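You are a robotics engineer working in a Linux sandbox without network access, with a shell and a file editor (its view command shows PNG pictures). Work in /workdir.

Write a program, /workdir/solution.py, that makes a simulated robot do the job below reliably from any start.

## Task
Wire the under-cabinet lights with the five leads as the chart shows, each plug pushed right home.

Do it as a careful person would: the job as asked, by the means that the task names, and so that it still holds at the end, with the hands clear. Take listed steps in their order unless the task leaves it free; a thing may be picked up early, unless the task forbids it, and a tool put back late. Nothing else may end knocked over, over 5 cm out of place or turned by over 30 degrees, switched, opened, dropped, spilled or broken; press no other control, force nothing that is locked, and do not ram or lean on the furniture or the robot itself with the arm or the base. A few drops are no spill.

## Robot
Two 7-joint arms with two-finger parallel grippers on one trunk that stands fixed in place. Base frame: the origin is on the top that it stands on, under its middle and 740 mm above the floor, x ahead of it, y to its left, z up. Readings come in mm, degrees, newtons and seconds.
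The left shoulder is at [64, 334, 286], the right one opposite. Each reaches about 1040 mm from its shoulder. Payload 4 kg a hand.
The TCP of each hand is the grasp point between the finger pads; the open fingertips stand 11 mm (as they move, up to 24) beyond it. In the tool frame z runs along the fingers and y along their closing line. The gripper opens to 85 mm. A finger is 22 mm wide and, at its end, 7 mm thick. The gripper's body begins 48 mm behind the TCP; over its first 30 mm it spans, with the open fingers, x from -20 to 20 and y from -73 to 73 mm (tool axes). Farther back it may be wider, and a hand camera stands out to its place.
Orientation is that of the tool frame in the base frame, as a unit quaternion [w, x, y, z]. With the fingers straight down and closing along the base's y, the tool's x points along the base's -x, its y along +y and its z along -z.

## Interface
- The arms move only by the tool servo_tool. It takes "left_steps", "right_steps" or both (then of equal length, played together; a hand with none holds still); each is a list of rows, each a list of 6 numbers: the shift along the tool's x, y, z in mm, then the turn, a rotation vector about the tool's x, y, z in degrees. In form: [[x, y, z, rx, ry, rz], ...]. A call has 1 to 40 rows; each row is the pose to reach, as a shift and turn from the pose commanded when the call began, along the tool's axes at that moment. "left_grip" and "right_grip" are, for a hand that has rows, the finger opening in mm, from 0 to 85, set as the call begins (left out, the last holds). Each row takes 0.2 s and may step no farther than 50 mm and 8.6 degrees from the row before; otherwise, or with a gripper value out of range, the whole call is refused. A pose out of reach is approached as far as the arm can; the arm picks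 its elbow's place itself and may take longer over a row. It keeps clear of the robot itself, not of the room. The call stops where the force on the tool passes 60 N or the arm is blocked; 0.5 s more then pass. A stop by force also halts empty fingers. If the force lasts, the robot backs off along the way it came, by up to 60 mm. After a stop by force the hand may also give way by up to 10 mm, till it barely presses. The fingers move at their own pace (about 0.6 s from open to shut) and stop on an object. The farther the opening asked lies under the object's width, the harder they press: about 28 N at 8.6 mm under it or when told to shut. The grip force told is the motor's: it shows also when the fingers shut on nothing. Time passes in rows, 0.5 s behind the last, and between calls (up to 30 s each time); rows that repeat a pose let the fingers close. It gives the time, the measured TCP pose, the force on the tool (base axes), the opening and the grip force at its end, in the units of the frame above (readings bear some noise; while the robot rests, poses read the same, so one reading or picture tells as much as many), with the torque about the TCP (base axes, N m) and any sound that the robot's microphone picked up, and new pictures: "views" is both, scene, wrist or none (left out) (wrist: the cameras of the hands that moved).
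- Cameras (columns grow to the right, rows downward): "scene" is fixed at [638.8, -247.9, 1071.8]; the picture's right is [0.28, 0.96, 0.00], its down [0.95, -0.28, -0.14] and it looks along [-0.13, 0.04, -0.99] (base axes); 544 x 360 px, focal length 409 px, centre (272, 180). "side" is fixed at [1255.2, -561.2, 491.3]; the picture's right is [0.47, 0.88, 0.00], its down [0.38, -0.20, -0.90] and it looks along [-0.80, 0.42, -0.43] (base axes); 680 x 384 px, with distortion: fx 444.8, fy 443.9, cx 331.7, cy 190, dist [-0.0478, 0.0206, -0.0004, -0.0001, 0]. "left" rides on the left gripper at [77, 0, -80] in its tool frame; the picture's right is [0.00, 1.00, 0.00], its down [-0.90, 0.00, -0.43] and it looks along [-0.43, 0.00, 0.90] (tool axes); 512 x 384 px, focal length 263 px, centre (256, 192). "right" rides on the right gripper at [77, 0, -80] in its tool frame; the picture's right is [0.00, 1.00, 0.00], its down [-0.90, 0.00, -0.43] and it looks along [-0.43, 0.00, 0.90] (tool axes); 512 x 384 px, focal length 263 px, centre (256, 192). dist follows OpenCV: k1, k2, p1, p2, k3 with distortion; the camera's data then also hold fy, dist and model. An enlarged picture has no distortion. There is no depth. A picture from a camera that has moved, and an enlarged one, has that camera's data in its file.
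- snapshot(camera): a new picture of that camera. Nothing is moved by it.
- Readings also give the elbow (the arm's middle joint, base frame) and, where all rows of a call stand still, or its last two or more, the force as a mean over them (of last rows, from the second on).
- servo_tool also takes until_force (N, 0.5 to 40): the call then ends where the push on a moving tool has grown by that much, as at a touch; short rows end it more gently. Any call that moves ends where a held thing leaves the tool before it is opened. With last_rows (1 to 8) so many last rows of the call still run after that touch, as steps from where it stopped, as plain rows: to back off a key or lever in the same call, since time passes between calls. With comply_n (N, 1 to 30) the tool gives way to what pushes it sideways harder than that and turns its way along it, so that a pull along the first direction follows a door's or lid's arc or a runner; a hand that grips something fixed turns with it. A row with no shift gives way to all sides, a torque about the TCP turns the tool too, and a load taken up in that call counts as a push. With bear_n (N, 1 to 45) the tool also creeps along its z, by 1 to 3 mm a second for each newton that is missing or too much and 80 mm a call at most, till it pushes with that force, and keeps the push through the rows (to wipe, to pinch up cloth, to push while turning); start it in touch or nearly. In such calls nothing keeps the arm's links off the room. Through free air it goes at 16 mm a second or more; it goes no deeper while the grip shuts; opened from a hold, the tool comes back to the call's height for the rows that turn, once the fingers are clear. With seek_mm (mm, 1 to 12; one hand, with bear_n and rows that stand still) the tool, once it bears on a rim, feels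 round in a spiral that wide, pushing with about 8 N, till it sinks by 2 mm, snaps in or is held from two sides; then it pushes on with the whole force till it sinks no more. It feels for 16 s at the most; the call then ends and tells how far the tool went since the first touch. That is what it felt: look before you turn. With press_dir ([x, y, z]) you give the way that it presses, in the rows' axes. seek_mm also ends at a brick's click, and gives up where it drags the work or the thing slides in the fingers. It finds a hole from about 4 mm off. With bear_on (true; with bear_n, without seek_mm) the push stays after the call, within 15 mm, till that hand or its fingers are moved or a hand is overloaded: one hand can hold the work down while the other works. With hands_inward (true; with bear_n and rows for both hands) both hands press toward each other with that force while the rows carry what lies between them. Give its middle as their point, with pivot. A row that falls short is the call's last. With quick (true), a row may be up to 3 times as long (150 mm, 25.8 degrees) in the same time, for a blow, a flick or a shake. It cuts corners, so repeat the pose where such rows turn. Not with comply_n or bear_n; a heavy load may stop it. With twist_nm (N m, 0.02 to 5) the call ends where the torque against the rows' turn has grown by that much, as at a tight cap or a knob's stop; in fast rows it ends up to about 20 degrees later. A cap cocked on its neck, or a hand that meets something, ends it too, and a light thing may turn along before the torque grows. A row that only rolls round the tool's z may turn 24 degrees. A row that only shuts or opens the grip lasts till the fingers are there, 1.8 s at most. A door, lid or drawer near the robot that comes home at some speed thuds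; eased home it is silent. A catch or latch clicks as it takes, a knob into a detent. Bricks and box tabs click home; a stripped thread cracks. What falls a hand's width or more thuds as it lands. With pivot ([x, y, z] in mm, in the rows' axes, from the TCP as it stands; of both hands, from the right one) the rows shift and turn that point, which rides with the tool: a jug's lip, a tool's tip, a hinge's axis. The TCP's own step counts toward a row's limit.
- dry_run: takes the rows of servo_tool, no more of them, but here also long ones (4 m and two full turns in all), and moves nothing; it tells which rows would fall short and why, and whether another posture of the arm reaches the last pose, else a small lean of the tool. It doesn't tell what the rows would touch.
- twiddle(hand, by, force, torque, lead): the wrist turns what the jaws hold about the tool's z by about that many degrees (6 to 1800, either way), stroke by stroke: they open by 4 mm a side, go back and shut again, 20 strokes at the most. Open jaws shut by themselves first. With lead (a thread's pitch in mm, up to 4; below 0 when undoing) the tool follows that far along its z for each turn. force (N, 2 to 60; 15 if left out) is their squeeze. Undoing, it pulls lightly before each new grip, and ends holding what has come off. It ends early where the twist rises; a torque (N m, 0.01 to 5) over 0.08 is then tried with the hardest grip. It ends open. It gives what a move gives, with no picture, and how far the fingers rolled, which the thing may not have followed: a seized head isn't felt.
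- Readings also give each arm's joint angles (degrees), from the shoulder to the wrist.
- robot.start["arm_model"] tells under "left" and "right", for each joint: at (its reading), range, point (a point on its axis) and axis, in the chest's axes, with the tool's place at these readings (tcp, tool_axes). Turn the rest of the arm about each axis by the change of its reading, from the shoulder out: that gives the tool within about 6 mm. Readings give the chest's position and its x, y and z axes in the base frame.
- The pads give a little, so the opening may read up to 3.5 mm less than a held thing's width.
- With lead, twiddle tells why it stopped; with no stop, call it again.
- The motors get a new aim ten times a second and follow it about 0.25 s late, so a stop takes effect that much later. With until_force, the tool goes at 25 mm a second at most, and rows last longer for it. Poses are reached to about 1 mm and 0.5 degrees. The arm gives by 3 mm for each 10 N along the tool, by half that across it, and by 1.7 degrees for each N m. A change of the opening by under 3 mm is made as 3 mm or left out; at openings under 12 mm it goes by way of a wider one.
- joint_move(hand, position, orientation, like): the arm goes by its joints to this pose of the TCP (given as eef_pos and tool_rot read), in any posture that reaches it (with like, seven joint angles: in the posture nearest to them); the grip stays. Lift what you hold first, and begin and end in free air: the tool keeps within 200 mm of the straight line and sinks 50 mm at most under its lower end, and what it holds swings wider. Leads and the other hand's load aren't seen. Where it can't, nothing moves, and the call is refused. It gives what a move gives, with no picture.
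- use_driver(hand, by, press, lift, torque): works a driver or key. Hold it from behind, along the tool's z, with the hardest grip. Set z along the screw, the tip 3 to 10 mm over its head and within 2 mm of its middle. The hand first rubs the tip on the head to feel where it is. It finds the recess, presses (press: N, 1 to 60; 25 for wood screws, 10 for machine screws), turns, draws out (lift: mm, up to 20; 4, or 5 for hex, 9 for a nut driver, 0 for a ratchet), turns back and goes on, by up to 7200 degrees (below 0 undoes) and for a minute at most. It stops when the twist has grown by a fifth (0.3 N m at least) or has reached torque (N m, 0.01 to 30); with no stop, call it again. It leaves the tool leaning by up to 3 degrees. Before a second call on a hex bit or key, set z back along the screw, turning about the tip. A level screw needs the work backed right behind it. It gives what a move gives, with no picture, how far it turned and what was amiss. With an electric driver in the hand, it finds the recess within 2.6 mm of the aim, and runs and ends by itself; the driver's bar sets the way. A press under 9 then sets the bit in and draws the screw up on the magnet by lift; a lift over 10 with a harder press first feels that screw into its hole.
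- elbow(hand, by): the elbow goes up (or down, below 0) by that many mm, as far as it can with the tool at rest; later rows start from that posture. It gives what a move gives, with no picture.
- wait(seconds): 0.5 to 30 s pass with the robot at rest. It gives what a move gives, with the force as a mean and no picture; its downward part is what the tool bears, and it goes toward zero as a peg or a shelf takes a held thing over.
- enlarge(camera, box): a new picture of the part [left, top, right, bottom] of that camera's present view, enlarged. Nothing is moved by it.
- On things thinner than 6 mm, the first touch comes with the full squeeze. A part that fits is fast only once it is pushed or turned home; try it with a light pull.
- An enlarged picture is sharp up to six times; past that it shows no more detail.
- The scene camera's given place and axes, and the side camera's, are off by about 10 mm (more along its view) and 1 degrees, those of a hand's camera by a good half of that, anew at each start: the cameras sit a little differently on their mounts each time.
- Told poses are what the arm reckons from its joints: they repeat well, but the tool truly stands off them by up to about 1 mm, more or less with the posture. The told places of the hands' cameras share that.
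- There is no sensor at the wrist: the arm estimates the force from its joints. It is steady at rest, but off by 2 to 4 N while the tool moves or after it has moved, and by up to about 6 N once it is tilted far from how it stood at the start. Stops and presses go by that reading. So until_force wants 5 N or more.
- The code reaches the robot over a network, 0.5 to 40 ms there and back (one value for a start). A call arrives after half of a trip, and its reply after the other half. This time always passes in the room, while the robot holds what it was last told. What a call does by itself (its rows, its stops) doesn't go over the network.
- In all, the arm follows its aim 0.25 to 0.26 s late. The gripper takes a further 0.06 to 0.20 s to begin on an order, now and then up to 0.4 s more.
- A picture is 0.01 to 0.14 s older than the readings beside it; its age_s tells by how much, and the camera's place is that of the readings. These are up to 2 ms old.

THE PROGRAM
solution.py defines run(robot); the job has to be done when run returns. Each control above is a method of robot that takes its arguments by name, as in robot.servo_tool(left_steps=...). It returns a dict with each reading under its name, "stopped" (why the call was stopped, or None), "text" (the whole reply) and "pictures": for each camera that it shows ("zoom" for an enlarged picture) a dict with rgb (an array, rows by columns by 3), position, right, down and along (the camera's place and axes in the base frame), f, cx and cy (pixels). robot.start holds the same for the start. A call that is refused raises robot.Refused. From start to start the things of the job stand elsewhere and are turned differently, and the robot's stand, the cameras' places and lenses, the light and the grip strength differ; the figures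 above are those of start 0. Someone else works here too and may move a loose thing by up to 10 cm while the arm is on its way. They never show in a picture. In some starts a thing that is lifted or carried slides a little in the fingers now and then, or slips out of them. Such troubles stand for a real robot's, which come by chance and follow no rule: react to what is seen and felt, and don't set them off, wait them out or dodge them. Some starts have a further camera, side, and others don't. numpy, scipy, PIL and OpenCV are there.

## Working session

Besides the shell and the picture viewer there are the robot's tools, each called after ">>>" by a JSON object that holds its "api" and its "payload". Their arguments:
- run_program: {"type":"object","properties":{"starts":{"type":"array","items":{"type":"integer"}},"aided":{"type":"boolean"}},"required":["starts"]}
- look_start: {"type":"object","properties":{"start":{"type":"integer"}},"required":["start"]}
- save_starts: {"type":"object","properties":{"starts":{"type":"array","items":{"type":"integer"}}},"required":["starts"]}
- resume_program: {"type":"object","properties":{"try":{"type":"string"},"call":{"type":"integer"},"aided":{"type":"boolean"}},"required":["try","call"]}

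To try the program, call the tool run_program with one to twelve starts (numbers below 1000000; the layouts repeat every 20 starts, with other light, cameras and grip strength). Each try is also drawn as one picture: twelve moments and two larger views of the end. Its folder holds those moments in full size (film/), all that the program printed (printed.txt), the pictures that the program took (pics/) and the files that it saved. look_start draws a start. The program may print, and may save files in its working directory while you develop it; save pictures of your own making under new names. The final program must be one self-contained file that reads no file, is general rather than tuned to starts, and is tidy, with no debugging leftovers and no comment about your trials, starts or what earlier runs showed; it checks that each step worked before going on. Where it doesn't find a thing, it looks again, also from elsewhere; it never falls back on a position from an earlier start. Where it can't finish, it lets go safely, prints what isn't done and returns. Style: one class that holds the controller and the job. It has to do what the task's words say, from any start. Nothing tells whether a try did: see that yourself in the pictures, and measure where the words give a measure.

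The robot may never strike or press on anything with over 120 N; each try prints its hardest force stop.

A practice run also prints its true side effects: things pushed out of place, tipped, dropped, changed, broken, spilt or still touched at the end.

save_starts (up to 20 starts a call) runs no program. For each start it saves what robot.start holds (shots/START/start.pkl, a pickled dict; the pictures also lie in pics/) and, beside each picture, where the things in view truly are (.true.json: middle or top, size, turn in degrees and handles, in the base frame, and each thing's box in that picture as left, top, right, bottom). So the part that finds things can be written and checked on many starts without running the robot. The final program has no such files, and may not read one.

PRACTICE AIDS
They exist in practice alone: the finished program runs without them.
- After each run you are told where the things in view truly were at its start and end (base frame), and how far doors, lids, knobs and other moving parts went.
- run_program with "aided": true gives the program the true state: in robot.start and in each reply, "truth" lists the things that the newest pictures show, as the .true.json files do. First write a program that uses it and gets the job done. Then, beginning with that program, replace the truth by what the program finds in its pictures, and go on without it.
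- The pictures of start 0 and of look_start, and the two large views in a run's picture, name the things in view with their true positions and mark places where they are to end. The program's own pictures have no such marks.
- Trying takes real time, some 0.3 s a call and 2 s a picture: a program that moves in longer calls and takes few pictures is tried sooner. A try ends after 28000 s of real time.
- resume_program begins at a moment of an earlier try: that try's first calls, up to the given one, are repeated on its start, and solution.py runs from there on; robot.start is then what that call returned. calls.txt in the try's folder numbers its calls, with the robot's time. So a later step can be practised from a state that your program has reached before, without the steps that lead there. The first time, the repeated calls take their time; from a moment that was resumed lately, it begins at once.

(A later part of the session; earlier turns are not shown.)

View /workdir/v/a.png

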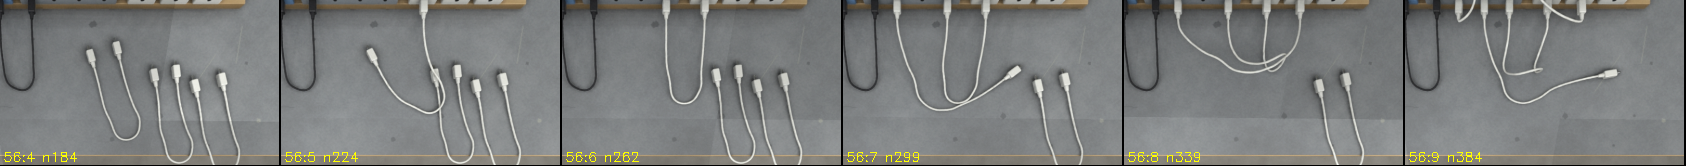

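```bash
cd /workdir && ls src dev && wc -l src/* && cat src/00_head.py src/10_geom.py src/20_arm.py
```

```text
dev:
anom.py
ba0.py
ba0_1.pkl
ba0_10000.0.pkl
base.py
build.sh
ed.py
lay.py
mkres.py
mos0.py
r_j.py
rec.py
rect0.py
rect1.py
rect2.py
seq.py
sheet.py
sol.py
t45.py
t_board.py
t_cand.py
t_clut.py
t_cords.py
t_hov.py
t_plan.py
t_plugs.py
t_x.py
x_cal.py
x_final.py
x_job.py
x_push.py

src:
00_head.py
10_geom.py
20_arm.py
30_cam.py
40_board.py
50_plugs.py
55_cords.py
60_survey.py
70_hands.py
75_room.py
80_job.py
   77 src/00_head.py
   40 src/10_geom.py
  244 src/20_arm.py
   82 src/30_cam.py
  208 src/40_board.py
  146 src/50_plugs.py
  154 src/55_cords.py
   53 src/60_survey.py
  297 src/70_hands.py
  115 src/75_room.py
  203 src/80_job.py
 1619 total
"""Wire the under-cabinet lights with the five leads, as the chart shows.

The board is found in the pictures, and each hand camera is calibrated on its sockets. Then,
plug by plug: survey the leads from above, follow their cords, look closely at the plug, grip
it, carry it to its socket, push it home and check its seat.

Lengths are in mm, angles in degrees, forces in N. The board frame has its origin on the bench
under the driver's socket, u along the row of sockets, v into the sockets and z up. A plug's
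frame has its origin in the middle of its body and x along its pin.
"""
import collections
import contextlib
import functools
import itertools
from types import SimpleNamespace

import cv2
import numpy as np
from scipy.optimize import least_squares
from scipy.spatial.transform import Rotation

HANDS = ("left", "right")
UP = np.array([0.0, 0.0, 1.0])

# The board: outline and box tops as (u0, u1, v0, v1), and the sockets' places along its front.
BOARD = (-67.0, 557.0, 0.0, 270.0)
BOARD_TOP, BOX_TOP, SOCKET_Z, LABEL_Z = 20.0, 58.0, 33.0, 50.5
SENSOR_BOX = (45.0, 129.0, 0.0, 60.0)
OTHER_BOXES = ((-29, 29, 0, 150), (144, 319, 0, 74), (340, 390, 0, 35), (400, 450, 0, 35),
               (460, 510, 0, 35))
SOCKET_U = np.array([0.0, 65.0, 109.0, 166.0, 206.0, 251.0, 296.0, 365.0, 425.0, 485.0])
SOCKET_NAMES = ("the driver's output", "the sensor's input", "the sensor's output", "the controller's input",
                "the first zone", "the second zone", "the third zone",
                "the first light", "the second light", "the third light")
DRIVER_OUT, SENSOR_IN, SENSOR_OUT, CONTROLLER_IN = range(4)
ZONE_SOCKETS, LIGHT_SOCKETS = (4, 5, 6), (7, 8, 9)

# A plug along its own x, and the cord between the two plugs of a lead.
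PIN_TIP, BODY_END, TAIL = 22.0, 12.0, -22.0
HALF_WIDTH, EDGE_RADIUS, CORD_RADIUS = 6.5, 2.0, 2.0
PLUG_SCORE, CLOSE_SCORE, CORD_COST = 0.34, 0.44, 150.0
CORD_LENGTH = {"red": 282.0, "black": 282.0, "white": 334.0}
PIN = PIN_TIP - BODY_END

# The part of the bench that is surveyed, and the part where plugs may be laid down.
BENCH = (-200.0, 760.0, -400.0, 40.0)
LAYING = (-100.0, 600.0, -200.0, -70.0)

# The gripper.
FINGER_REACH, FINGER_HALF_WIDTH, FINGER_THICKNESS, OPEN = 24.3, 11.0, 7.0, 21.0
GRIP_Z, GRIP_BEHIND, HOVER_Z, EYE_Z, CARRY_Z = 28.6, 3.0, 90.0, 188.0, 54.0
FIRM_PUSH, PUSH_LIMIT, HOME_GAP, ROUNDS = 21.0, 46.0, 2.5, 40


class Setback(Exception):
    """A step did not work; the job goes on from a fresh look."""


class Electrician:
    """Controller of both arms, and the wiring job."""

    def __init__(self, robot):
        self.robot = robot
        self.state = robot.start
        self.sounds = []
        self.command = {hand: self.measured(hand) for hand in HANDS}
        self.arm = {hand: self.arm_geometry(hand) for hand in HANDS}
        self.mount = {hand: np.zeros(6) for hand in HANDS}
        self.sockets = {}
        self.origin, self.board_yaw = None, None
        self.pairs = []
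        self.seated, self.unchecked, self.home_gaps = {}, set(), {}
        self.plan, self.plugs = None, []
        self.doubts, self.beliefs = {}, {}
        self.held = None
        self.attempts, self.tries = [], collections.Counter()

    # ------------------------------------------------------------------ geometry

    @staticmethod
    def turn(axis, degrees):
        """Rotation matrix about a unit axis."""
        return Rotation.from_rotvec(np.radians(degrees) * np.asarray(axis, float)).as_matrix()

    @staticmethod
    def wrap(degrees):
        return (degrees + 180.0) % 360.0 - 180.0

    @staticmethod
    def bearing(vector):
        return float(np.degrees(np.arctan2(vector[1], vector[0])))

    @staticmethod
    def level(degrees):
        """Level unit vector with this bearing."""
        return np.array([np.cos(np.radians(degrees)), np.sin(np.radians(degrees)), 0.0])

    @staticmethod
    def frame(yaw, pitch=0.0, roll=0.0):
        """Axes whose x has this bearing and rises by pitch, rolled about that x."""
        return Rotation.from_euler("ZYX", [yaw, -pitch, roll], degrees=True).as_matrix()

    def tool_axes(self, heading, pitch=0.0):
        """Fingers down, camera looking toward the heading, fingers swung forward by pitch."""
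        return self.frame(heading, pitch) @ np.diag([-1.0, 1.0, -1.0])

    def from_board(self, points):
        return self.origin + np.asarray(points, float) @ self.frame(self.board_yaw).T

    def to_board(self, points):
        return (np.asarray(points, float) - self.origin) @ self.frame(self.board_yaw)

    @property
    def inward(self):
        """Bearing along which a plug goes into its socket."""
        return self.board_yaw + 90.0

    # ------------------------------------------------------------------ arms

    def arm_geometry(self, hand):
        model = self.robot.start["arm_model"][hand]
        points = np.array(model["point"])
        chest = np.array(self.robot.start["chest position"])
        shoulder, elbow, wrist = points[1], points[3], points[5]
        return SimpleNamespace(
            shoulder=chest + np.array([points[0][0], points[0][1], shoulder[2]]),
            upper=np.linalg.norm(elbow - shoulder), fore=np.linalg.norm(wrist - elbow),
            tool=np.linalg.norm(np.array(model["tcp"]) - wrist),
            swing_sign=np.sign(model["axis"][0][2]),
            roll_sign=np.sign(np.dot(model["axis"][6], -np.array(model["tool_axes"])[2])))

    def measured(self, hand):
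        w, x, y, z = self.state[hand + "_tool_rot"]
        return (np.array(self.state[hand + "_eef_pos"], float),
                Rotation.from_quat([x, y, z, w]).as_matrix())

    def opening(self, hand):
        return self.state[hand + "_gripper_width"]

    def force(self, hand):
        return np.array(self.state[hand + "_wrist_force"], float)

    def arm_coordinates(self, hand, pose):
        """Wrist radius, bearing and height, the tool's twist, and its lean in the arm's plane.

        The twist is the camera's heading from the arm's plane. The last joint's stop lies
        about where it is 0 or 360, so no turn passes there.
        """
        position, axes = pose
        arm = self.arm[hand]
        wrist = position - arm.tool * axes[:, 2] - arm.shoulder
        azimuth = self.bearing(wrist)
        swing = np.cross(-UP, axes[:, 2])
        size = np.linalg.norm(swing)
        lean = swing / max(size, 1e-9) * np.arctan2(size, -axes[2, 2])
        upright = Rotation.from_rotvec(-lean).as_matrix() @ axes
        twist = (self.bearing(-upright[:, 0]) - azimuth) % 360.0
        lean = np.degrees(self.frame(azimuth).T @ lean)
        return np.array([np.hypot(wrist[0], wrist[1]), azimuth, wrist[2], twist, *lean[:2]])

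    def reachable(self, hand, pose):
        """Whether the arm takes this pose with room to spare in elbow and wrist."""
        arm = self.arm[hand]
        radius, azimuth, height, twist, _, _ = self.arm_coordinates(hand, pose)
        span = np.hypot(radius, height)
        bend = (span ** 2 - arm.upper ** 2 - arm.fore ** 2) / (2 * arm.upper * arm.fore)
        if not np.cos(np.radians(139)) < bend < np.cos(np.radians(24)):
            return False
        dip = np.arccos((span ** 2 + arm.fore ** 2 - arm.upper ** 2) / (2 * span * arm.fore))
        slope = np.arctan2(height, radius) - dip
        forearm = self.level(azimuth) * np.cos(slope) + UP * np.sin(slope)
        wrist_bend = np.degrees(np.arccos(np.clip(forearm @ pose[1][:, 2], -1, 1)))
        return radius > 200 and abs(azimuth) < 110 and wrist_bend < 109 and 22 < twist < 338

    def off_the_stop(self, hand, point, heading, margin):
        """The nearest heading of a hand over a point that keeps so far from the wrist's stop."""
        azimuth = self.bearing(point - self.arm[hand].shoulder)
        return azimuth + np.clip((heading - azimuth) % 360, margin, 360 - margin)

    def within_reach(self, hand, pose, about, most=30, axis=None):
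        """The pose leaned about a point by the least angle that the arm needs, or None."""
        if axis is None:
            axis = self.level(self.bearing(about - self.arm[hand].shoulder) + 90)
        for angle in sorted(range(-most, most + 1, 2), key=abs):
            lean = self.turn(axis, angle)
            leaned = (about + lean @ (pose[0] - about), lean @ pose[1])
            if self.reachable(hand, leaned):
                return leaned
        return None

    def path(self, hand, start, goal, step, straight=False):
        """Poses from start to goal that keep off the wrist's stop.

        They swing round the shoulder, unless the way is to be straight.
        """
        a, b = self.arm_coordinates(hand, start), self.arm_coordinates(hand, goal)
        if start is self.command[hand]:
            joint = self.state[hand + "_joint angles"][6]
            by_joint = 180.0 + self.arm[hand].roll_sign * joint
            a[3] = by_joint + self.wrap(a[3] - by_joint)
        shoulder = self.arm[hand].shoulder
        first, last = (np.array([np.hypot(p[0], p[1]), self.bearing(p), p[2]])
                       for p in (start[0] - shoulder, goal[0] - shoulder))
        length = np.linalg.norm((last - first) * (1, np.radians(max(first[0], last[0])), 1))
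        spin = (abs(b[1] + b[3] - a[1] - a[3]) + np.linalg.norm(b[4:] - a[4:])
                + 0.5 * abs(b[1] - a[1]) * (np.linalg.norm([a[4:], b[4:]]) > 2))
        count = int(max(1, np.ceil(length / step), np.ceil(spin / 7.5)))
        poses = []
        for t in np.arange(1, count) / count:
            _, plane, _, twist, *lean = a + t * (b - a)
            lean = Rotation.from_rotvec(self.frame(plane) @ np.radians([*lean, 0.0]))
            radius, azimuth, height = first + t * (last - first)
            position = (start[0] + t * (goal[0] - start[0]) if straight
                        else shoulder + radius * self.level(azimuth) + height * UP)
            poses.append((position, lean.as_matrix() @ self.tool_axes(plane + twist)))
        return poses + [goal]

    def route(self, hand, goals, step, straight=False):
        """Poses from the present one by way of these."""
        starts = [self.command[hand], *goals]
        return [pose for start, goal in zip(starts, goals)
                for pose in self.path(hand, start, goal, step, straight)]

    def rows(self, hand, poses):
        """Poses as rows of servo_tool."""
        position, axes = self.command[hand]
        return [np.r_[axes.T @ (p - position),
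                      Rotation.from_matrix(axes.T @ r).as_rotvec(degrees=True)].tolist()
                for p, r in poses]

    def servo(self, hand, poses, grip=None, **options):
        """Play poses, in as many calls as they need; return why it stopped, or None."""
        while poses:
            rows = self.rows(hand, poses[:40])
            turns = [np.linalg.norm(row[3:]) < 170 for row in rows]
            rows = rows if all(turns) else rows[:turns.index(False)]
            arguments = {hand + "_steps": rows, **options}
            if grip is not None:
                arguments[hand + "_grip"] = float(grip)
            try:
                self.state = self.robot.servo_tool(**arguments)
            except self.robot.Refused as refusal:
                raise Setback(f"the {hand} arm refuses to move ({refusal})") from refusal
            heard = [line for line in self.state["text"].splitlines() if line.startswith("heard")]
            self.sounds += heard
            if any("pop" in sound for sound in heard):
                self.unchecked |= set(self.seated)
            self.command[hand], poses = poses[len(rows) - 1], poses[len(rows):]
            if self.state["stopped"] or "bear_n" in options:
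                self.command[hand] = self.measured(hand)
                return self.state["stopped"]
        return None

    def miss(self, hand, pose):
        """How far the tool is from a pose, in mm and in degrees."""
        position, axes = self.measured(hand)
        return (np.linalg.norm(position - pose[0]),
                np.degrees(Rotation.from_matrix(axes.T @ pose[1]).magnitude()))

    def go(self, hand, goals, step, straight=True, **options):
        """One go by way of these poses; an arm that falls short goes on from where it is."""
        stopped = self.servo(hand, self.route(hand, goals, step, straight) + [goals[-1]], **options)
        off, angle = self.miss(hand, goals[-1])
        if off > 1.5 or angle > 0.6:
            self.command[hand] = self.measured(hand)
        return stopped

    def feel(self, hand, goal, force, step=5.0):
        """Go straight toward a pose till the force grows by so much; tell whether it did."""
        return self.go(hand, [goal], step, until_force=force) is not None

    def ease(self, hand, goal, force):
        """Go straight to a pose, unless the force keeps growing on the way; tell whether it got there."""
        stuck_at = None
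        for _ in range(8):
            if not self.feel(hand, goal, force, 12.0):
                return True
            position = self.measured(hand)[0]
            stuck = stuck_at is not None and np.linalg.norm(position - stuck_at) < 8
            if stuck or (self.held and not self.holds_plug(hand)):
                break
            stuck_at = position
        return False

    def move(self, hand, *goals, step=40.0, straight=False, grip=None, within=None):
        """Go through free air by way of these poses, and end within so many mm of the last."""
        for _ in range(4):
            stopped = self.go(hand, goals, step, straight, grip=grip)
            if stopped:
                raise Setback(f"the {hand} arm {stopped}")
            off, angle = self.miss(hand, goals[-1])
            if off <= (within or 6.0) and angle <= (within or 6.0) / 2:
                return
            if np.linalg.norm(self.force(hand)) > 15:
                raise Setback(f"something holds the {hand} hand back")
            goals = goals[-1:]
        if within and (off > within + 2 or angle > 3):
            raise Setback(f"the {hand} arm fell {off:.0f} mm and {angle:.0f} degrees short")

    def travel(self, hand, goal, grip=None, clearance=120.0, within=None):
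        """Take an empty hand to a pose, staying above the board on the way."""
        goals = [(position + UP * (clearance - position[2]), axes)
                 for position, axes in (self.command[hand], goal) if position[2] < clearance]
        self.move(hand, *goals, goal, grip=grip, within=within)

    def feasible(self, hand, goals):
        """Whether the robot itself finds the way through these poses in reach."""
        poses = self.route(hand, goals, 200.0)
        poses = [pose for k, pose in enumerate(poses)
                 if k % 4 == 3 or any(pose is goal for goal in goals)]
        rows = np.array(self.rows(hand, poses[:40]))
        for before, turn in itertools.pairwise(rows[:, 3:]):
            other_way = turn * (1 - 360 / max(np.linalg.norm(turn), 1e-6))
            if np.linalg.norm(other_way - before) < np.linalg.norm(turn - before):
                turn[:] = other_way
        try:
            reply = self.robot.dry_run(**{hand + "_steps": rows.tolist()})
        except self.robot.Refused:
            return True
        return "fall short" not in reply["text"]

    def grip(self, hand, width):
        self.servo(hand, [self.command[hand]] * 4, width)

    def aloft(self, hand, azimuth, radius=420.0, height=310.0):
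        """A place high over the bench, seen from a shoulder."""
        return self.arm[hand].shoulder * (1, 1, 0) + radius * self.level(azimuth) + height * UP

    def park(self, hand):
        """Take a hand up and away from the leads, but not toward the wall."""
        work = self.from_board([(u, v, 0) for u in range(-100, 601, 100) for v in (0, -200)])

        def merit(azimuth):
            spot = self.aloft(hand, azimuth)
            room = np.linalg.norm((work - spot)[:, :2], axis=1).min()
            return min(room, 330) - 3 * max(0, self.to_board(spot)[1] - 260) - 0.3 * abs(azimuth)

        azimuth = max(range(-60, 61, 5), key=merit)
        spot = self.aloft(hand, azimuth)
        if np.linalg.norm(self.measured(hand)[0] - spot) > 20:
            heading = self.off_the_stop(hand, spot, self.inward, 60)
            self.travel(hand, (spot, self.tool_axes(heading)), clearance=200)

    def unwind(self, hand):
        """Bring an arm that has wound round at the shoulder back to its plain posture."""
        joints = self.state[hand + "_joint angles"]
        if joints[1] > -5 and abs(joints[2]) < 80:
            return
        azimuth = self.bearing(self.from_board((250, -150, 0)) - self.arm[hand].shoulder)
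        self.travel(hand, (self.aloft(hand, azimuth, 450, 380), self.tool_axes(azimuth + 180)), clearance=200)
        with contextlib.suppress(self.robot.Refused):
            self.state = self.robot.joint_move(
                hand=hand, position=list(self.state[hand + "_eef_pos"]),
                orientation=list(self.state[hand + "_tool_rot"]),
                like=[float(self.arm[hand].swing_sign * azimuth), 25, 0, 75, 0, 80, 0])
        self.command[hand] = self.measured(hand)

    def take_turn(self, hand):
        """Leave the bench to this hand."""
        self.park(HANDS[1 - HANDS.index(hand)])
        self.unwind(hand)
```

```bash
cd /workdir && cat src/30_cam.py src/40_board.py src/50_plugs.py
```

```text
    # ------------------------------------------------------------------ cameras

    def make_view(self, picture, hand=None):
        """A picture with its camera; a hand camera's pose is put right by its calibration."""
        axes = np.column_stack([picture["right"], picture["down"], picture["along"]])
        view = SimpleNamespace(
            rgb=picture["rgb"].astype(np.float32), f=picture["f"], hand=hand,
            centre=np.array([picture["cx"], picture["cy"]]) - 0.5, last_row=np.inf,
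            told=(np.array(picture["position"], float), Rotation.from_matrix(axes).as_matrix()))
        return self.remount(view, self.mount[hand] if hand else np.zeros(6))

    @staticmethod
    def remount(view, error):
        position, axes = view.told
        view.position = position + axes @ error[:3]
        view.axes = axes @ Rotation.from_rotvec(error[3:], degrees=True).as_matrix()
        return view

    def look(self, hand, box=None):
        """A new picture of a hand camera, or of a part of its field."""
        if box is None:
            picture = self.robot.snapshot(camera=hand)["pictures"][hand]
        else:
            picture = self.robot.enlarge(camera=hand, box=[int(b) for b in box])["pictures"]["zoom"]
        view = self.make_view(picture, hand)
        position, axes = self.measured(hand)
        reach = np.interp(self.opening(hand), (30, 60, 85), (FINGER_REACH, 20.5, 11.5))
        fingertip = position + axes @ (FINGER_HALF_WIDTH + 2, 0, reach + 1)
        view.last_row = self.project(view, fingertip)[1]
        return view

    def look_at(self, hand, point, zoom):
        """An enlarged picture round a point."""
        picture = self.robot.start["pictures"][hand]
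        size = np.array(picture["rgb"].shape[1::-1])
        mounted = self.make_view(picture, hand)
        before = Rotation.from_quat(np.roll(self.robot.start[hand + "_tool_rot"], -1)).as_matrix()
        position, axes = self.measured(hand)
        carried = self.robot.start[hand + "_eef_pos"] + before @ axes.T @ (point - position)
        part = np.round(size / zoom)
        corner = np.clip(np.round(self.project(mounted, carried) - part / 2), 0, size - part)
        return self.look(hand, [*corner, *(corner + part)])

    @staticmethod
    def project(view, points):
        local = (points - view.position) @ view.axes
        return view.centre + view.f * local[..., :2] / np.maximum(local[..., 2:], 1.0)

    @staticmethod
    def sample(image, pixels):
        """Image values at a two-dimensional array of sub-pixel places."""
        pixels = pixels.astype(np.float32)
        return cv2.remap(image, pixels[..., 0], pixels[..., 1], cv2.INTER_LINEAR,
                         borderMode=cv2.BORDER_REPLICATE)

    @staticmethod
    def in_picture(view, pixels, margin=1.0):
        """Which places lie in the picture, and not where the fingers may be."""
        rows, columns = view.rgb.shape[:2]
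        return ((pixels[..., 0] >= margin) & (pixels[..., 0] <= columns - 1 - margin)
                & (pixels[..., 1] >= margin)
                & (pixels[..., 1] <= min(rows - 1, view.last_row) - margin))

    def rectify(self, view, points):
        """Colours of a grid of points, and which of them the picture shows."""
        pixels = self.project(view, points)
        return self.sample(view.rgb, pixels), self.in_picture(view, pixels)

    @staticmethod
    def grid(xs, ys, zs):
        """Points of a plane as an image-shaped array; one of the three is a single number."""
        points = np.stack(np.meshgrid(xs, ys, zs, indexing="ij"), axis=-1)
        return points.squeeze().transpose(1, 0, 2)

    def camera_pose(self, hand, eye, heading, pitch):
        """The tool pose that puts the hand camera at eye."""
        start = self.robot.start
        before = Rotation.from_quat(np.roll(start[hand + "_tool_rot"], -1)).as_matrix()
        offset = before.T @ (start["pictures"][hand]["position"] - start[hand + "_eef_pos"])
        axes = self.tool_axes(heading, pitch)
        return eye - axes @ offset, axes

    # ------------------------------------------------------------------ the board

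    def board_evidence(self, views, xs, ys):
        """Maps of wood at the board's height and of blue at the boxes' height."""
        maps = []
        for height, sign in ((BOARD_TOP, 1), (BOX_TOP, -1)):
            evidence = np.zeros((len(ys), len(xs)), np.float32)
            for view in views:
                rgb, seen = self.rectify(view, self.grid(xs, ys, height))
                warmth = (rgb[..., 0] - rgb[..., 2]) / (rgb.sum(axis=2) + 30)
                whole = view.rgb[::4, ::4]
                neutral = np.percentile((whole[..., 0] - whole[..., 2]) / (whole.sum(2) + 30), 35)
                tint = np.clip((sign * (warmth - neutral) - 0.07) / 0.05, 0, 1)
                evidence = np.maximum(evidence, tint * seen)
            maps.append(evidence.astype(np.float32))
        return maps

    def match_board(self, views, xs, ys, yaws):
        """The board's best place among these, as (score from 0 to 1, origin, yaw)."""
        wood, blue = self.board_evidence(views, xs, ys)
        pitch = xs[1] - xs[0]
        middle = np.array([np.mean(BOARD[:2]), np.mean(BOARD[2:]), 0])
        span = np.arange(-(400 // pitch), 400 // pitch + 1) * pitch
        best = (-np.inf, None, None)
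        for yaw in yaws:
            u, v, _ = np.moveaxis(self.grid(span, span, 0) @ self.frame(yaw) + middle, -1, 0)

            def inside(box, grow=0.0):
                depth = np.minimum.reduce([u - box[0], box[1] - u, v - box[2], box[3] - v])
                return np.clip((depth + grow) / pitch + 0.5, 0, 1)

            sensor = inside(SENSOR_BOX)
            bare = inside(BOARD) - sensor - sum(inside(box) for box in OTHER_BOXES)
            for_wood = (2 * bare - inside(BOARD, 40)) / bare.sum()
            for_blue = (2 * sensor - inside(SENSOR_BOX, 20)) / sensor.sum()
            score = sum(weight * cv2.filter2D(image, -1, kernel.astype(np.float32),
                                              borderType=cv2.BORDER_CONSTANT)
                        for weight, image, kernel in ((0.7, wood, for_wood), (0.3, blue, for_blue)))
            row, column = np.unravel_index(score.argmax(), score.shape)
            if score[row, column] > best[0]:
                origin = np.array([xs[column], ys[row], 0]) - self.frame(yaw) @ middle
                best = (float(score[row, column]), origin, float(yaw))
        return best

    def locate_board(self, views):
        """Place the board from these views; tell whether it shows well enough."""
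        _, origin, yaw = self.match_board(views, np.arange(-200.0, 1201, 10),
                                          np.arange(-800.0, 801, 10), range(0, 360, 4))
        x, y, _ = origin + self.frame(yaw) @ (np.mean(BOARD[:2]), np.mean(BOARD[2:]), 0)
        near = np.arange(-420.0, 421, 3)
        score, self.origin, self.board_yaw = self.match_board(
            views, x + near, y + near, yaw + np.arange(-4, 4.1, 0.5))
        return score > 0.4

    def find_board(self):
        """Find the board roughly from afar, then from above with a hand camera."""
        pictures = self.robot.start["pictures"]
        if not self.locate_board([self.make_view(pictures[name]) for name in ("scene", *HANDS)]):
            views = []
            for hand in HANDS:
                side = np.sign(self.arm[hand].shoulder[1])
                self.travel(hand, (self.aloft(hand, -10 * side, 430, 400), self.tool_axes(-60 * side)))
                views.append(self.look(hand))
            views.append(self.make_view(self.robot.snapshot(camera="scene")["pictures"]["scene"]))
            if not self.locate_board(views):
                raise Setback("the board is not to be seen")
        rough = self.origin, self.board_yaw
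        hand = self.bench_hands()[0]
        self.take_turn(hand)
        for u, height in ((245, 430), (180, 360), (300, 480)):
            eye = self.from_board((u, -50, height))
            pose = self.within_reach(hand, self.camera_pose(hand, eye, self.inward, 8), eye)
            if pose:
                self.travel(hand, pose, grip=OPEN)
                if self.locate_board([self.look(hand)]):
                    return
                self.origin, self.board_yaw = rough
        raise Setback("the board does not show from above")

    def bench_hands(self):
        """The hands, the one on the leads' side of the board first."""
        return sorted(HANDS, key=lambda hand: self.to_board(self.arm[hand].shoulder)[1])

    def ready_hands(self):
        return [hand for hand in self.bench_hands() if hand in self.sockets]

    def dark_spots(self, view):
        """Pixels and strengths of the round dark spots on the boxes' front."""
        us, zs = np.arange(-45, 530, 0.5), np.arange(10, 58, 0.5)
        points = self.from_board(self.grid(us, 0, zs))
        rgb, seen = self.rectify(view, points)
        light = np.log(rgb.mean(axis=2) + 8)
        soft = cv2.GaussianBlur(light, (0, 0), 1.8)
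        ring = [np.roll(soft, np.round(12 * self.level(a)[:2]).astype(int), (0, 1))
                for a in range(0, 360, 30)]
        contrast = np.min(ring, axis=0) - cv2.GaussianBlur(light, (0, 0), 2.5)
        contrast *= cv2.erode(seen.astype(np.uint8), np.ones((25, 25), np.uint8), borderValue=0)
        peaks = (contrast > 0.15) & (contrast >= cv2.dilate(contrast, np.ones((13, 13), np.uint8)))
        spots = []
        for row, column in zip(*np.nonzero(peaks)):
            window = np.s_[row - 10:row + 11, column - 10:column + 11]
            weight = np.clip(soft[row, column] + 0.7 * contrast[row, column] - soft[window], 0, None)
            if weight.sum() > 0:
                centre = np.tensordot(weight, points[window], 2) / weight.sum()
                spots.append((*self.project(view, centre), min(contrast[row, column], 0.6)))
        return np.array(spots).reshape(-1, 3)

    def on_plane(self, view, pixels, height):
        """Where the rays of these pixels meet a level plane."""
        flat = (np.atleast_2d(pixels) - view.centre) / view.f
        rays = np.column_stack([flat, np.ones(len(flat))]) @ view.axes.T
        return view.position + rays * ((height - view.position[2]) / rays[:, 2:])

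    def see_sockets(self, view):
        """Match the dark spots to the row of sockets: {socket: pixel}."""
        spots = self.dark_spots(view)
        if len(spots) < 4:
            return {}
        places = self.to_board(self.on_plane(view, spots[:, :2], SOCKET_Z))[:, :2]
        anchors = [(place, u) for place in places for u in SOCKET_U
                   if np.hypot(place[0] - u, place[1]) < 26]
        best, found = 0.0, {}
        for (place, u), slope, scale in itertools.product(
                anchors, np.arange(-0.04, 0.041, 0.01), np.arange(0.82, 1.19, 0.02)):
            row = place + scale * np.outer(SOCKET_U - u, (1, slope))
            gaps = np.linalg.norm(row[:, None] - places, axis=2)
            nearest, gap = gaps.argmin(axis=1), gaps.min(axis=1)
            score = np.sum(spots[nearest, 2] * np.exp(-(gap / 3) ** 2)) * (1 - abs(scale - 1) / 2)
            if score > best:
                best = score
                found = {k: spots[nearest[k], :2] for k in range(len(row)) if gap[k] < 4.0}
        return found if len(found) >= 4 else {}

    def adjust(self, hand, sightings):
        """Fit the camera's mount, the board and its sockets to all sightings of one hand."""
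        def sockets(x):
            nominal = np.column_stack([SOCKET_U, 0 * SOCKET_U, SOCKET_Z + 0 * SOCKET_U])
            return (nominal + x[9:].reshape(-1, 3)) @ self.frame(x[8]).T + (x[6], x[7], 0)

        def errors(x):
            places = sockets(x)
            seen = [(self.project(self.remount(view, x[:6]), places[list(found)])
                     - np.array(list(found.values()))).ravel() / 0.25 for view, found in sightings]
            return np.concatenate([*seen, x[:3] / (4, 4, 10), x[3:6] / 0.7, x[9:] / 0.35])

        guess = np.r_[self.mount[hand], self.origin[:2], self.board_yaw, np.zeros(30)]
        fit = least_squares(errors, least_squares(errors, guess).x, loss="soft_l1")
        self.mount[hand], self.sockets[hand] = fit.x[:6], sockets(fit.x)
        self.origin, self.board_yaw = np.array([*fit.x[6:8], 0.0]), fit.x[8]
        return 0.25 * np.median(np.abs(errors(fit.x)[:-36]))

    def calibrate(self, hand):
        """Look at the sockets from several sides; return the views, or none if it has failed."""
        self.take_turn(hand)
        afresh = 9 * self.tries["calibrating", hand] * (-1) ** self.tries["calibrating", hand]
        self.tries["calibrating", hand] += 1
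        shots = ((250, 0, 52, 160), (425, 0, 48, 165), (340, -28, 36, 200), (150, 28, 38, 190),
                 (60, -12, 52, 160), (100, 20, 45, 150), (200, -25, 45, 170), (400, 20, 42, 190))
        sightings, error = [], np.inf
        for u, swing, slant, distance in shots:
            target = self.from_board((u, 0, SOCKET_Z))
            heading = self.inward + swing + afresh
            eye = target + self.frame(heading, slant) @ (0, 0, distance)
            pose = self.within_reach(hand, self.camera_pose(hand, eye, heading, slant - 14), target, 20)
            if pose is None:
                continue
            self.travel(hand, pose, grip=OPEN, clearance=110)
            view = self.look(hand)
            found = self.see_sockets(view)
            if found:
                sightings.append((view, found))
                error = self.adjust(hand, sightings)
            if len(sightings) >= 5 and error < 0.4:
                break
        if len(sightings) < 3 or error > 0.8:
            self.sockets.pop(hand, None)
            self.mount[hand] = np.zeros(6)
            return []
        return [view for view, _ in sightings]

    def label(self, views, socket, scale=1.0, margin=0.0):
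        """The ink of the name over a socket, from the view that faces it best."""
        across = np.arange(-20 - margin, 20.1 + margin, 0.4) * scale
        up = np.arange(-6 - margin, 6.1 + margin, 0.4) * scale
        points = self.from_board(self.grid(SOCKET_U[socket] + across, 0, LABEL_Z + up))
        middle = points.mean(axis=(0, 1))

        def detail(view):
            ray = middle - view.position
            shown = self.in_picture(view, self.project(view, points)).all()
            return shown * (ray @ self.level(self.inward)) / np.linalg.norm(ray) ** 3

        rgb, _ = self.rectify(max(views, key=detail), points)
        light = np.log(rgb.mean(axis=2) + 8)
        return cv2.GaussianBlur(light, (0, 0), 1.2) - cv2.GaussianBlur(light, (0, 0), sigmaX=8, sigmaY=0.1)

    def read_names(self, views):
        """Pair each zone of the controller with the light that bears the same name."""
        def likeness(zone, light):
            name = self.label(views, zone)
            return max(cv2.matchTemplate(self.label(views, light, scale, 1.6), name,
                                         cv2.TM_CCOEFF_NORMED).max()
                       for scale in np.arange(0.76, 1.33, 0.03))

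        alike = {pair: likeness(*pair) for pair in itertools.product(ZONE_SOCKETS, LIGHT_SOCKETS)}
        pairings = [list(zip(ZONE_SOCKETS, order)) for order in itertools.permutations(LIGHT_SOCKETS)]
        return max(pairings, key=lambda pairing: sum(alike[pair] for pair in pairing))

    # ------------------------------------------------------------------ plugs in pictures

    def plan_view(self, views, box, scale):
        """Views from one place, redrawn as one that looks straight down on the bench.

        It covers box (u0, u1, v0, v1) at scale mm a pixel, and tells for each colour of lead
        how much each pixel looks like it.
        """
        eye = views[0].position
        u, v, height = self.to_board(eye)
        plane = self.grid(np.arange(box[0], box[1], scale), np.arange(box[3], box[2], -scale), 0.0)
        before_board = plane[..., 1] < min(-2.0, -v * BOX_TOP / (height - BOX_TOP))
        bench = before_board | (plane[..., 0] < BOARD[0] - 20) | (plane[..., 0] > BOARD[1] + 20)
        contrast = np.zeros((*bench.shape, 3), np.float32)
        shown = np.zeros(bench.shape, bool)
        for view in views:
            rgb, seen = self.rectify(view, self.from_board(plane))
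            if (seen & bench).sum() < 100:
                continue
            bare = np.where((seen & bench)[..., None], rgb, np.median(rgb[seen & bench], axis=0))
            small = cv2.resize(bare, None, fx=scale / 2, fy=scale / 2, interpolation=cv2.INTER_AREA)
            small = cv2.medianBlur(np.round(small).astype(np.uint8), 31).astype(np.float32)
            ground = cv2.resize(cv2.GaussianBlur(small, (0, 0), 2), bench.shape[::-1])
            contrast[seen] = np.log((rgb + 8) / (ground + 8))[seen]
            shown |= seen
        return SimpleNamespace(
            position=eye, axes=self.frame(self.board_yaw) @ np.diag([1.0, -1.0, -1.0]),
            f=height / scale, centre=np.array([u - box[0], box[3] - v]) / scale, scale=scale,
            shown=shown, bench=bench & shown, contrast=contrast, tint=self.tints(contrast))

    @staticmethod
    def tints(contrast):
        """From 0 to 1, how red, black and white each pixel is, by its contrast to the bench."""
        redness = contrast[..., 0] - contrast[..., 1:].max(axis=2)
        return {"red": np.clip((redness - 0.3) / 0.45, 0, 1),
                "black": np.clip((-contrast.max(axis=2) - 0.4) / 0.35, 0, 1)
                * np.clip((0.6 - redness) / 0.3, 0, 1),
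                "white": np.clip((contrast.min(axis=2) - 0.04) / 0.24, 0, 1)}

    @staticmethod
    @functools.cache
    def plug_parts():
        """Points on the plug's convex parts: body, strain relief and the start of the cord."""
        ring = np.array([(0, np.cos(a), np.sin(a)) for a in np.radians(np.arange(0, 360, 22.5))])
        ball = np.array([d for d in itertools.product((0, 0.5, 1), repeat=3) if max(d) == 1])
        corner = (np.array([BODY_END, HALF_WIDTH, HALF_WIDTH]) - EDGE_RADIUS
                  + EDGE_RADIUS * ball / np.linalg.norm(ball, axis=1, keepdims=True))
        body = np.vstack([corner * signs for signs in itertools.product((-1, 1), repeat=3)])
        relief = np.vstack([4.2 * ring + (-BODY_END, 0, 0), 2.8 * ring + (TAIL, 0, 0)])
        cord = np.vstack([CORD_RADIUS * ring + (x, 0, 0) for x in (TAIL, TAIL - 8)])
        return body, relief, cord

    def outline(self, view, position, axes):
        """Pixels along a plug's silhouette, and their outward normals, each a millimetre long."""
        size = view.f / ((position - view.position) @ view.axes[:, 2])
        hulls = []
        for part in self.plug_parts():
            pixels = self.project(view, position + part @ axes.T).astype(np.float32)
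            corners = cv2.convexHull(pixels, clockwise=False)[:, 0].astype(float)
            sides = np.roll(corners, -1, axis=0) - corners
            lengths = np.linalg.norm(sides, axis=1) + 1e-9
            hulls.append((corners, sides, lengths, sides[:, ::-1] * (1, -1) / lengths[:, None]))
        cut = self.project(view, position + axes @ (TAIL - 8, 0, 0))
        points, normals = [], []
        for hull, count in zip(hulls, (64, 28, 20)):
            corners, sides, lengths, outward = hull
            along = (np.arange(count) + 0.5) / count * lengths.sum()
            side = np.searchsorted(np.cumsum(lengths), along)
            share = (np.cumsum(lengths)[side] - along) / lengths[side]
            spots = corners[side] + sides[side] * (1 - share[:, None])
            keep = np.linalg.norm(spots - cut, axis=1) > (CORD_RADIUS + 0.5) * size
            for other in hulls:
                if other is not hull:
                    beyond = np.einsum("psk,sk->ps", spots[:, None] - other[0], other[3])
                    keep &= beyond.max(axis=1) > 0.7 * size
            points.append(spots[keep])
            normals.append(outward[side][keep] * size)
        return np.vstack(points), np.vstack(normals)

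    def outline_match(self, tint, points, normals, depths, shifts):
        """For each shift: how well the tint fills an outline and ends at it, 1 at best."""
        spots = points + shifts[:, None]
        return np.mean([self.sample(tint, spots - depth * normals)
                        - self.sample(tint, spots + depth * normals) for depth in depths], axis=(0, 2))

    def fit_plug(self, plan, colour, position, yaws, reach, depths=(0.5, 1.0, 1.8)):
        """The best place of a lying plug among these yaws and within reach mm of a position."""
        offsets = np.linspace(-reach, reach, 13)
        offsets = np.array(list(itertools.product(offsets, offsets, [0.0])))
        shifts = self.project(plan, position + offsets) - self.project(plan, position)
        best = SimpleNamespace(score=-np.inf)
        for yaw in yaws:
            scores = self.outline_match(plan.tint[colour], *self.outline(plan, position, self.frame(yaw)),
                                        depths, shifts)
            if scores.max() > best.score:
                best = SimpleNamespace(colour=colour, position=position + offsets[scores.argmax()],
                                       yaw=float(yaw), score=float(scores.max()), socket=None)
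        return best

    def refine_plug(self, plan, plug):
        """The plug placed exactly. A white one must be solid, too: crossing cords have its outline."""
        for spread, reach in ((10, 3.0), (3, 0.9)):
            plug = self.fit_plug(plan, plug.colour, plug.position,
                                 plug.yaw + np.linspace(-spread, spread, 9), reach)
        if plug.colour == "white":
            top = self.grid(np.arange(-10, 11), np.arange(-4, 5), HALF_WIDTH) @ self.frame(plug.yaw).T
            plug.score *= float(self.sample(plan.tint["white"], self.project(plan, plug.position + top)).mean())
        return plug

    def cover(self, plan, position, yaw, grow=0.0):
        """Which pixels a plug's body and strain relief cover."""
        mask = np.zeros(plan.shown.shape, np.uint8)
        for part in self.plug_parts()[:2]:
            pixels = self.project(plan, position + part @ self.frame(yaw).T)
            hull = cv2.convexHull(np.round(pixels).astype(np.int32))
            cv2.fillConvexPoly(mask, hull, 1)
            if grow:
                cv2.polylines(mask, [hull], True, 1, int(round(2 * grow / plan.scale)))
        return mask > 0

    def loose_plugs(self, plan, colour, count, least_score):
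        """The likeliest loose plugs of a colour, no more than count."""
        margin = np.ones((int(20 / plan.scale),) * 2, np.uint8)
        tint = plan.tint[colour] * cv2.dilate(plan.bench.astype(np.uint8), margin)
        for socket in self.seated:
            tint = tint * ~self.cover(plan, self.seat(socket), self.inward, 2.0)
        bulk = cv2.GaussianBlur(tint, (0, 0), 4.0 / plan.scale)
        window = np.ones((int(9 / plan.scale),) * 2, np.uint8)
        rows, columns = np.nonzero((bulk > 0.45) & (bulk >= cv2.dilate(bulk, window)))
        plugs = []
        for k in np.argsort(-bulk[rows, columns])[:3 * count + 8]:
            position = self.on_plane(plan, np.array([columns[k], rows[k]]), HALF_WIDTH)[0]
            plug = self.fit_plug(plan, colour, position, range(0, 360, 12), 7.0, (1.2, 2.4))
            plugs.append(self.refine_plug(plan, plug))
        found = []
        for plug in sorted(plugs, key=lambda plug: -plug.score):
            if plug.score > least_score and all(
                    np.linalg.norm(plug.position - other.position) > 11 for other in found):
                found.append(plug)
        return found[:count]

    def seat(self, socket, hand=None):
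        """The middle of a plug that is home in a socket, as this hand knows it."""
        sockets = self.sockets[hand] if hand else np.mean(list(self.sockets.values()), axis=0)
        return sockets[socket] - BODY_END * self.level(self.inward)
```

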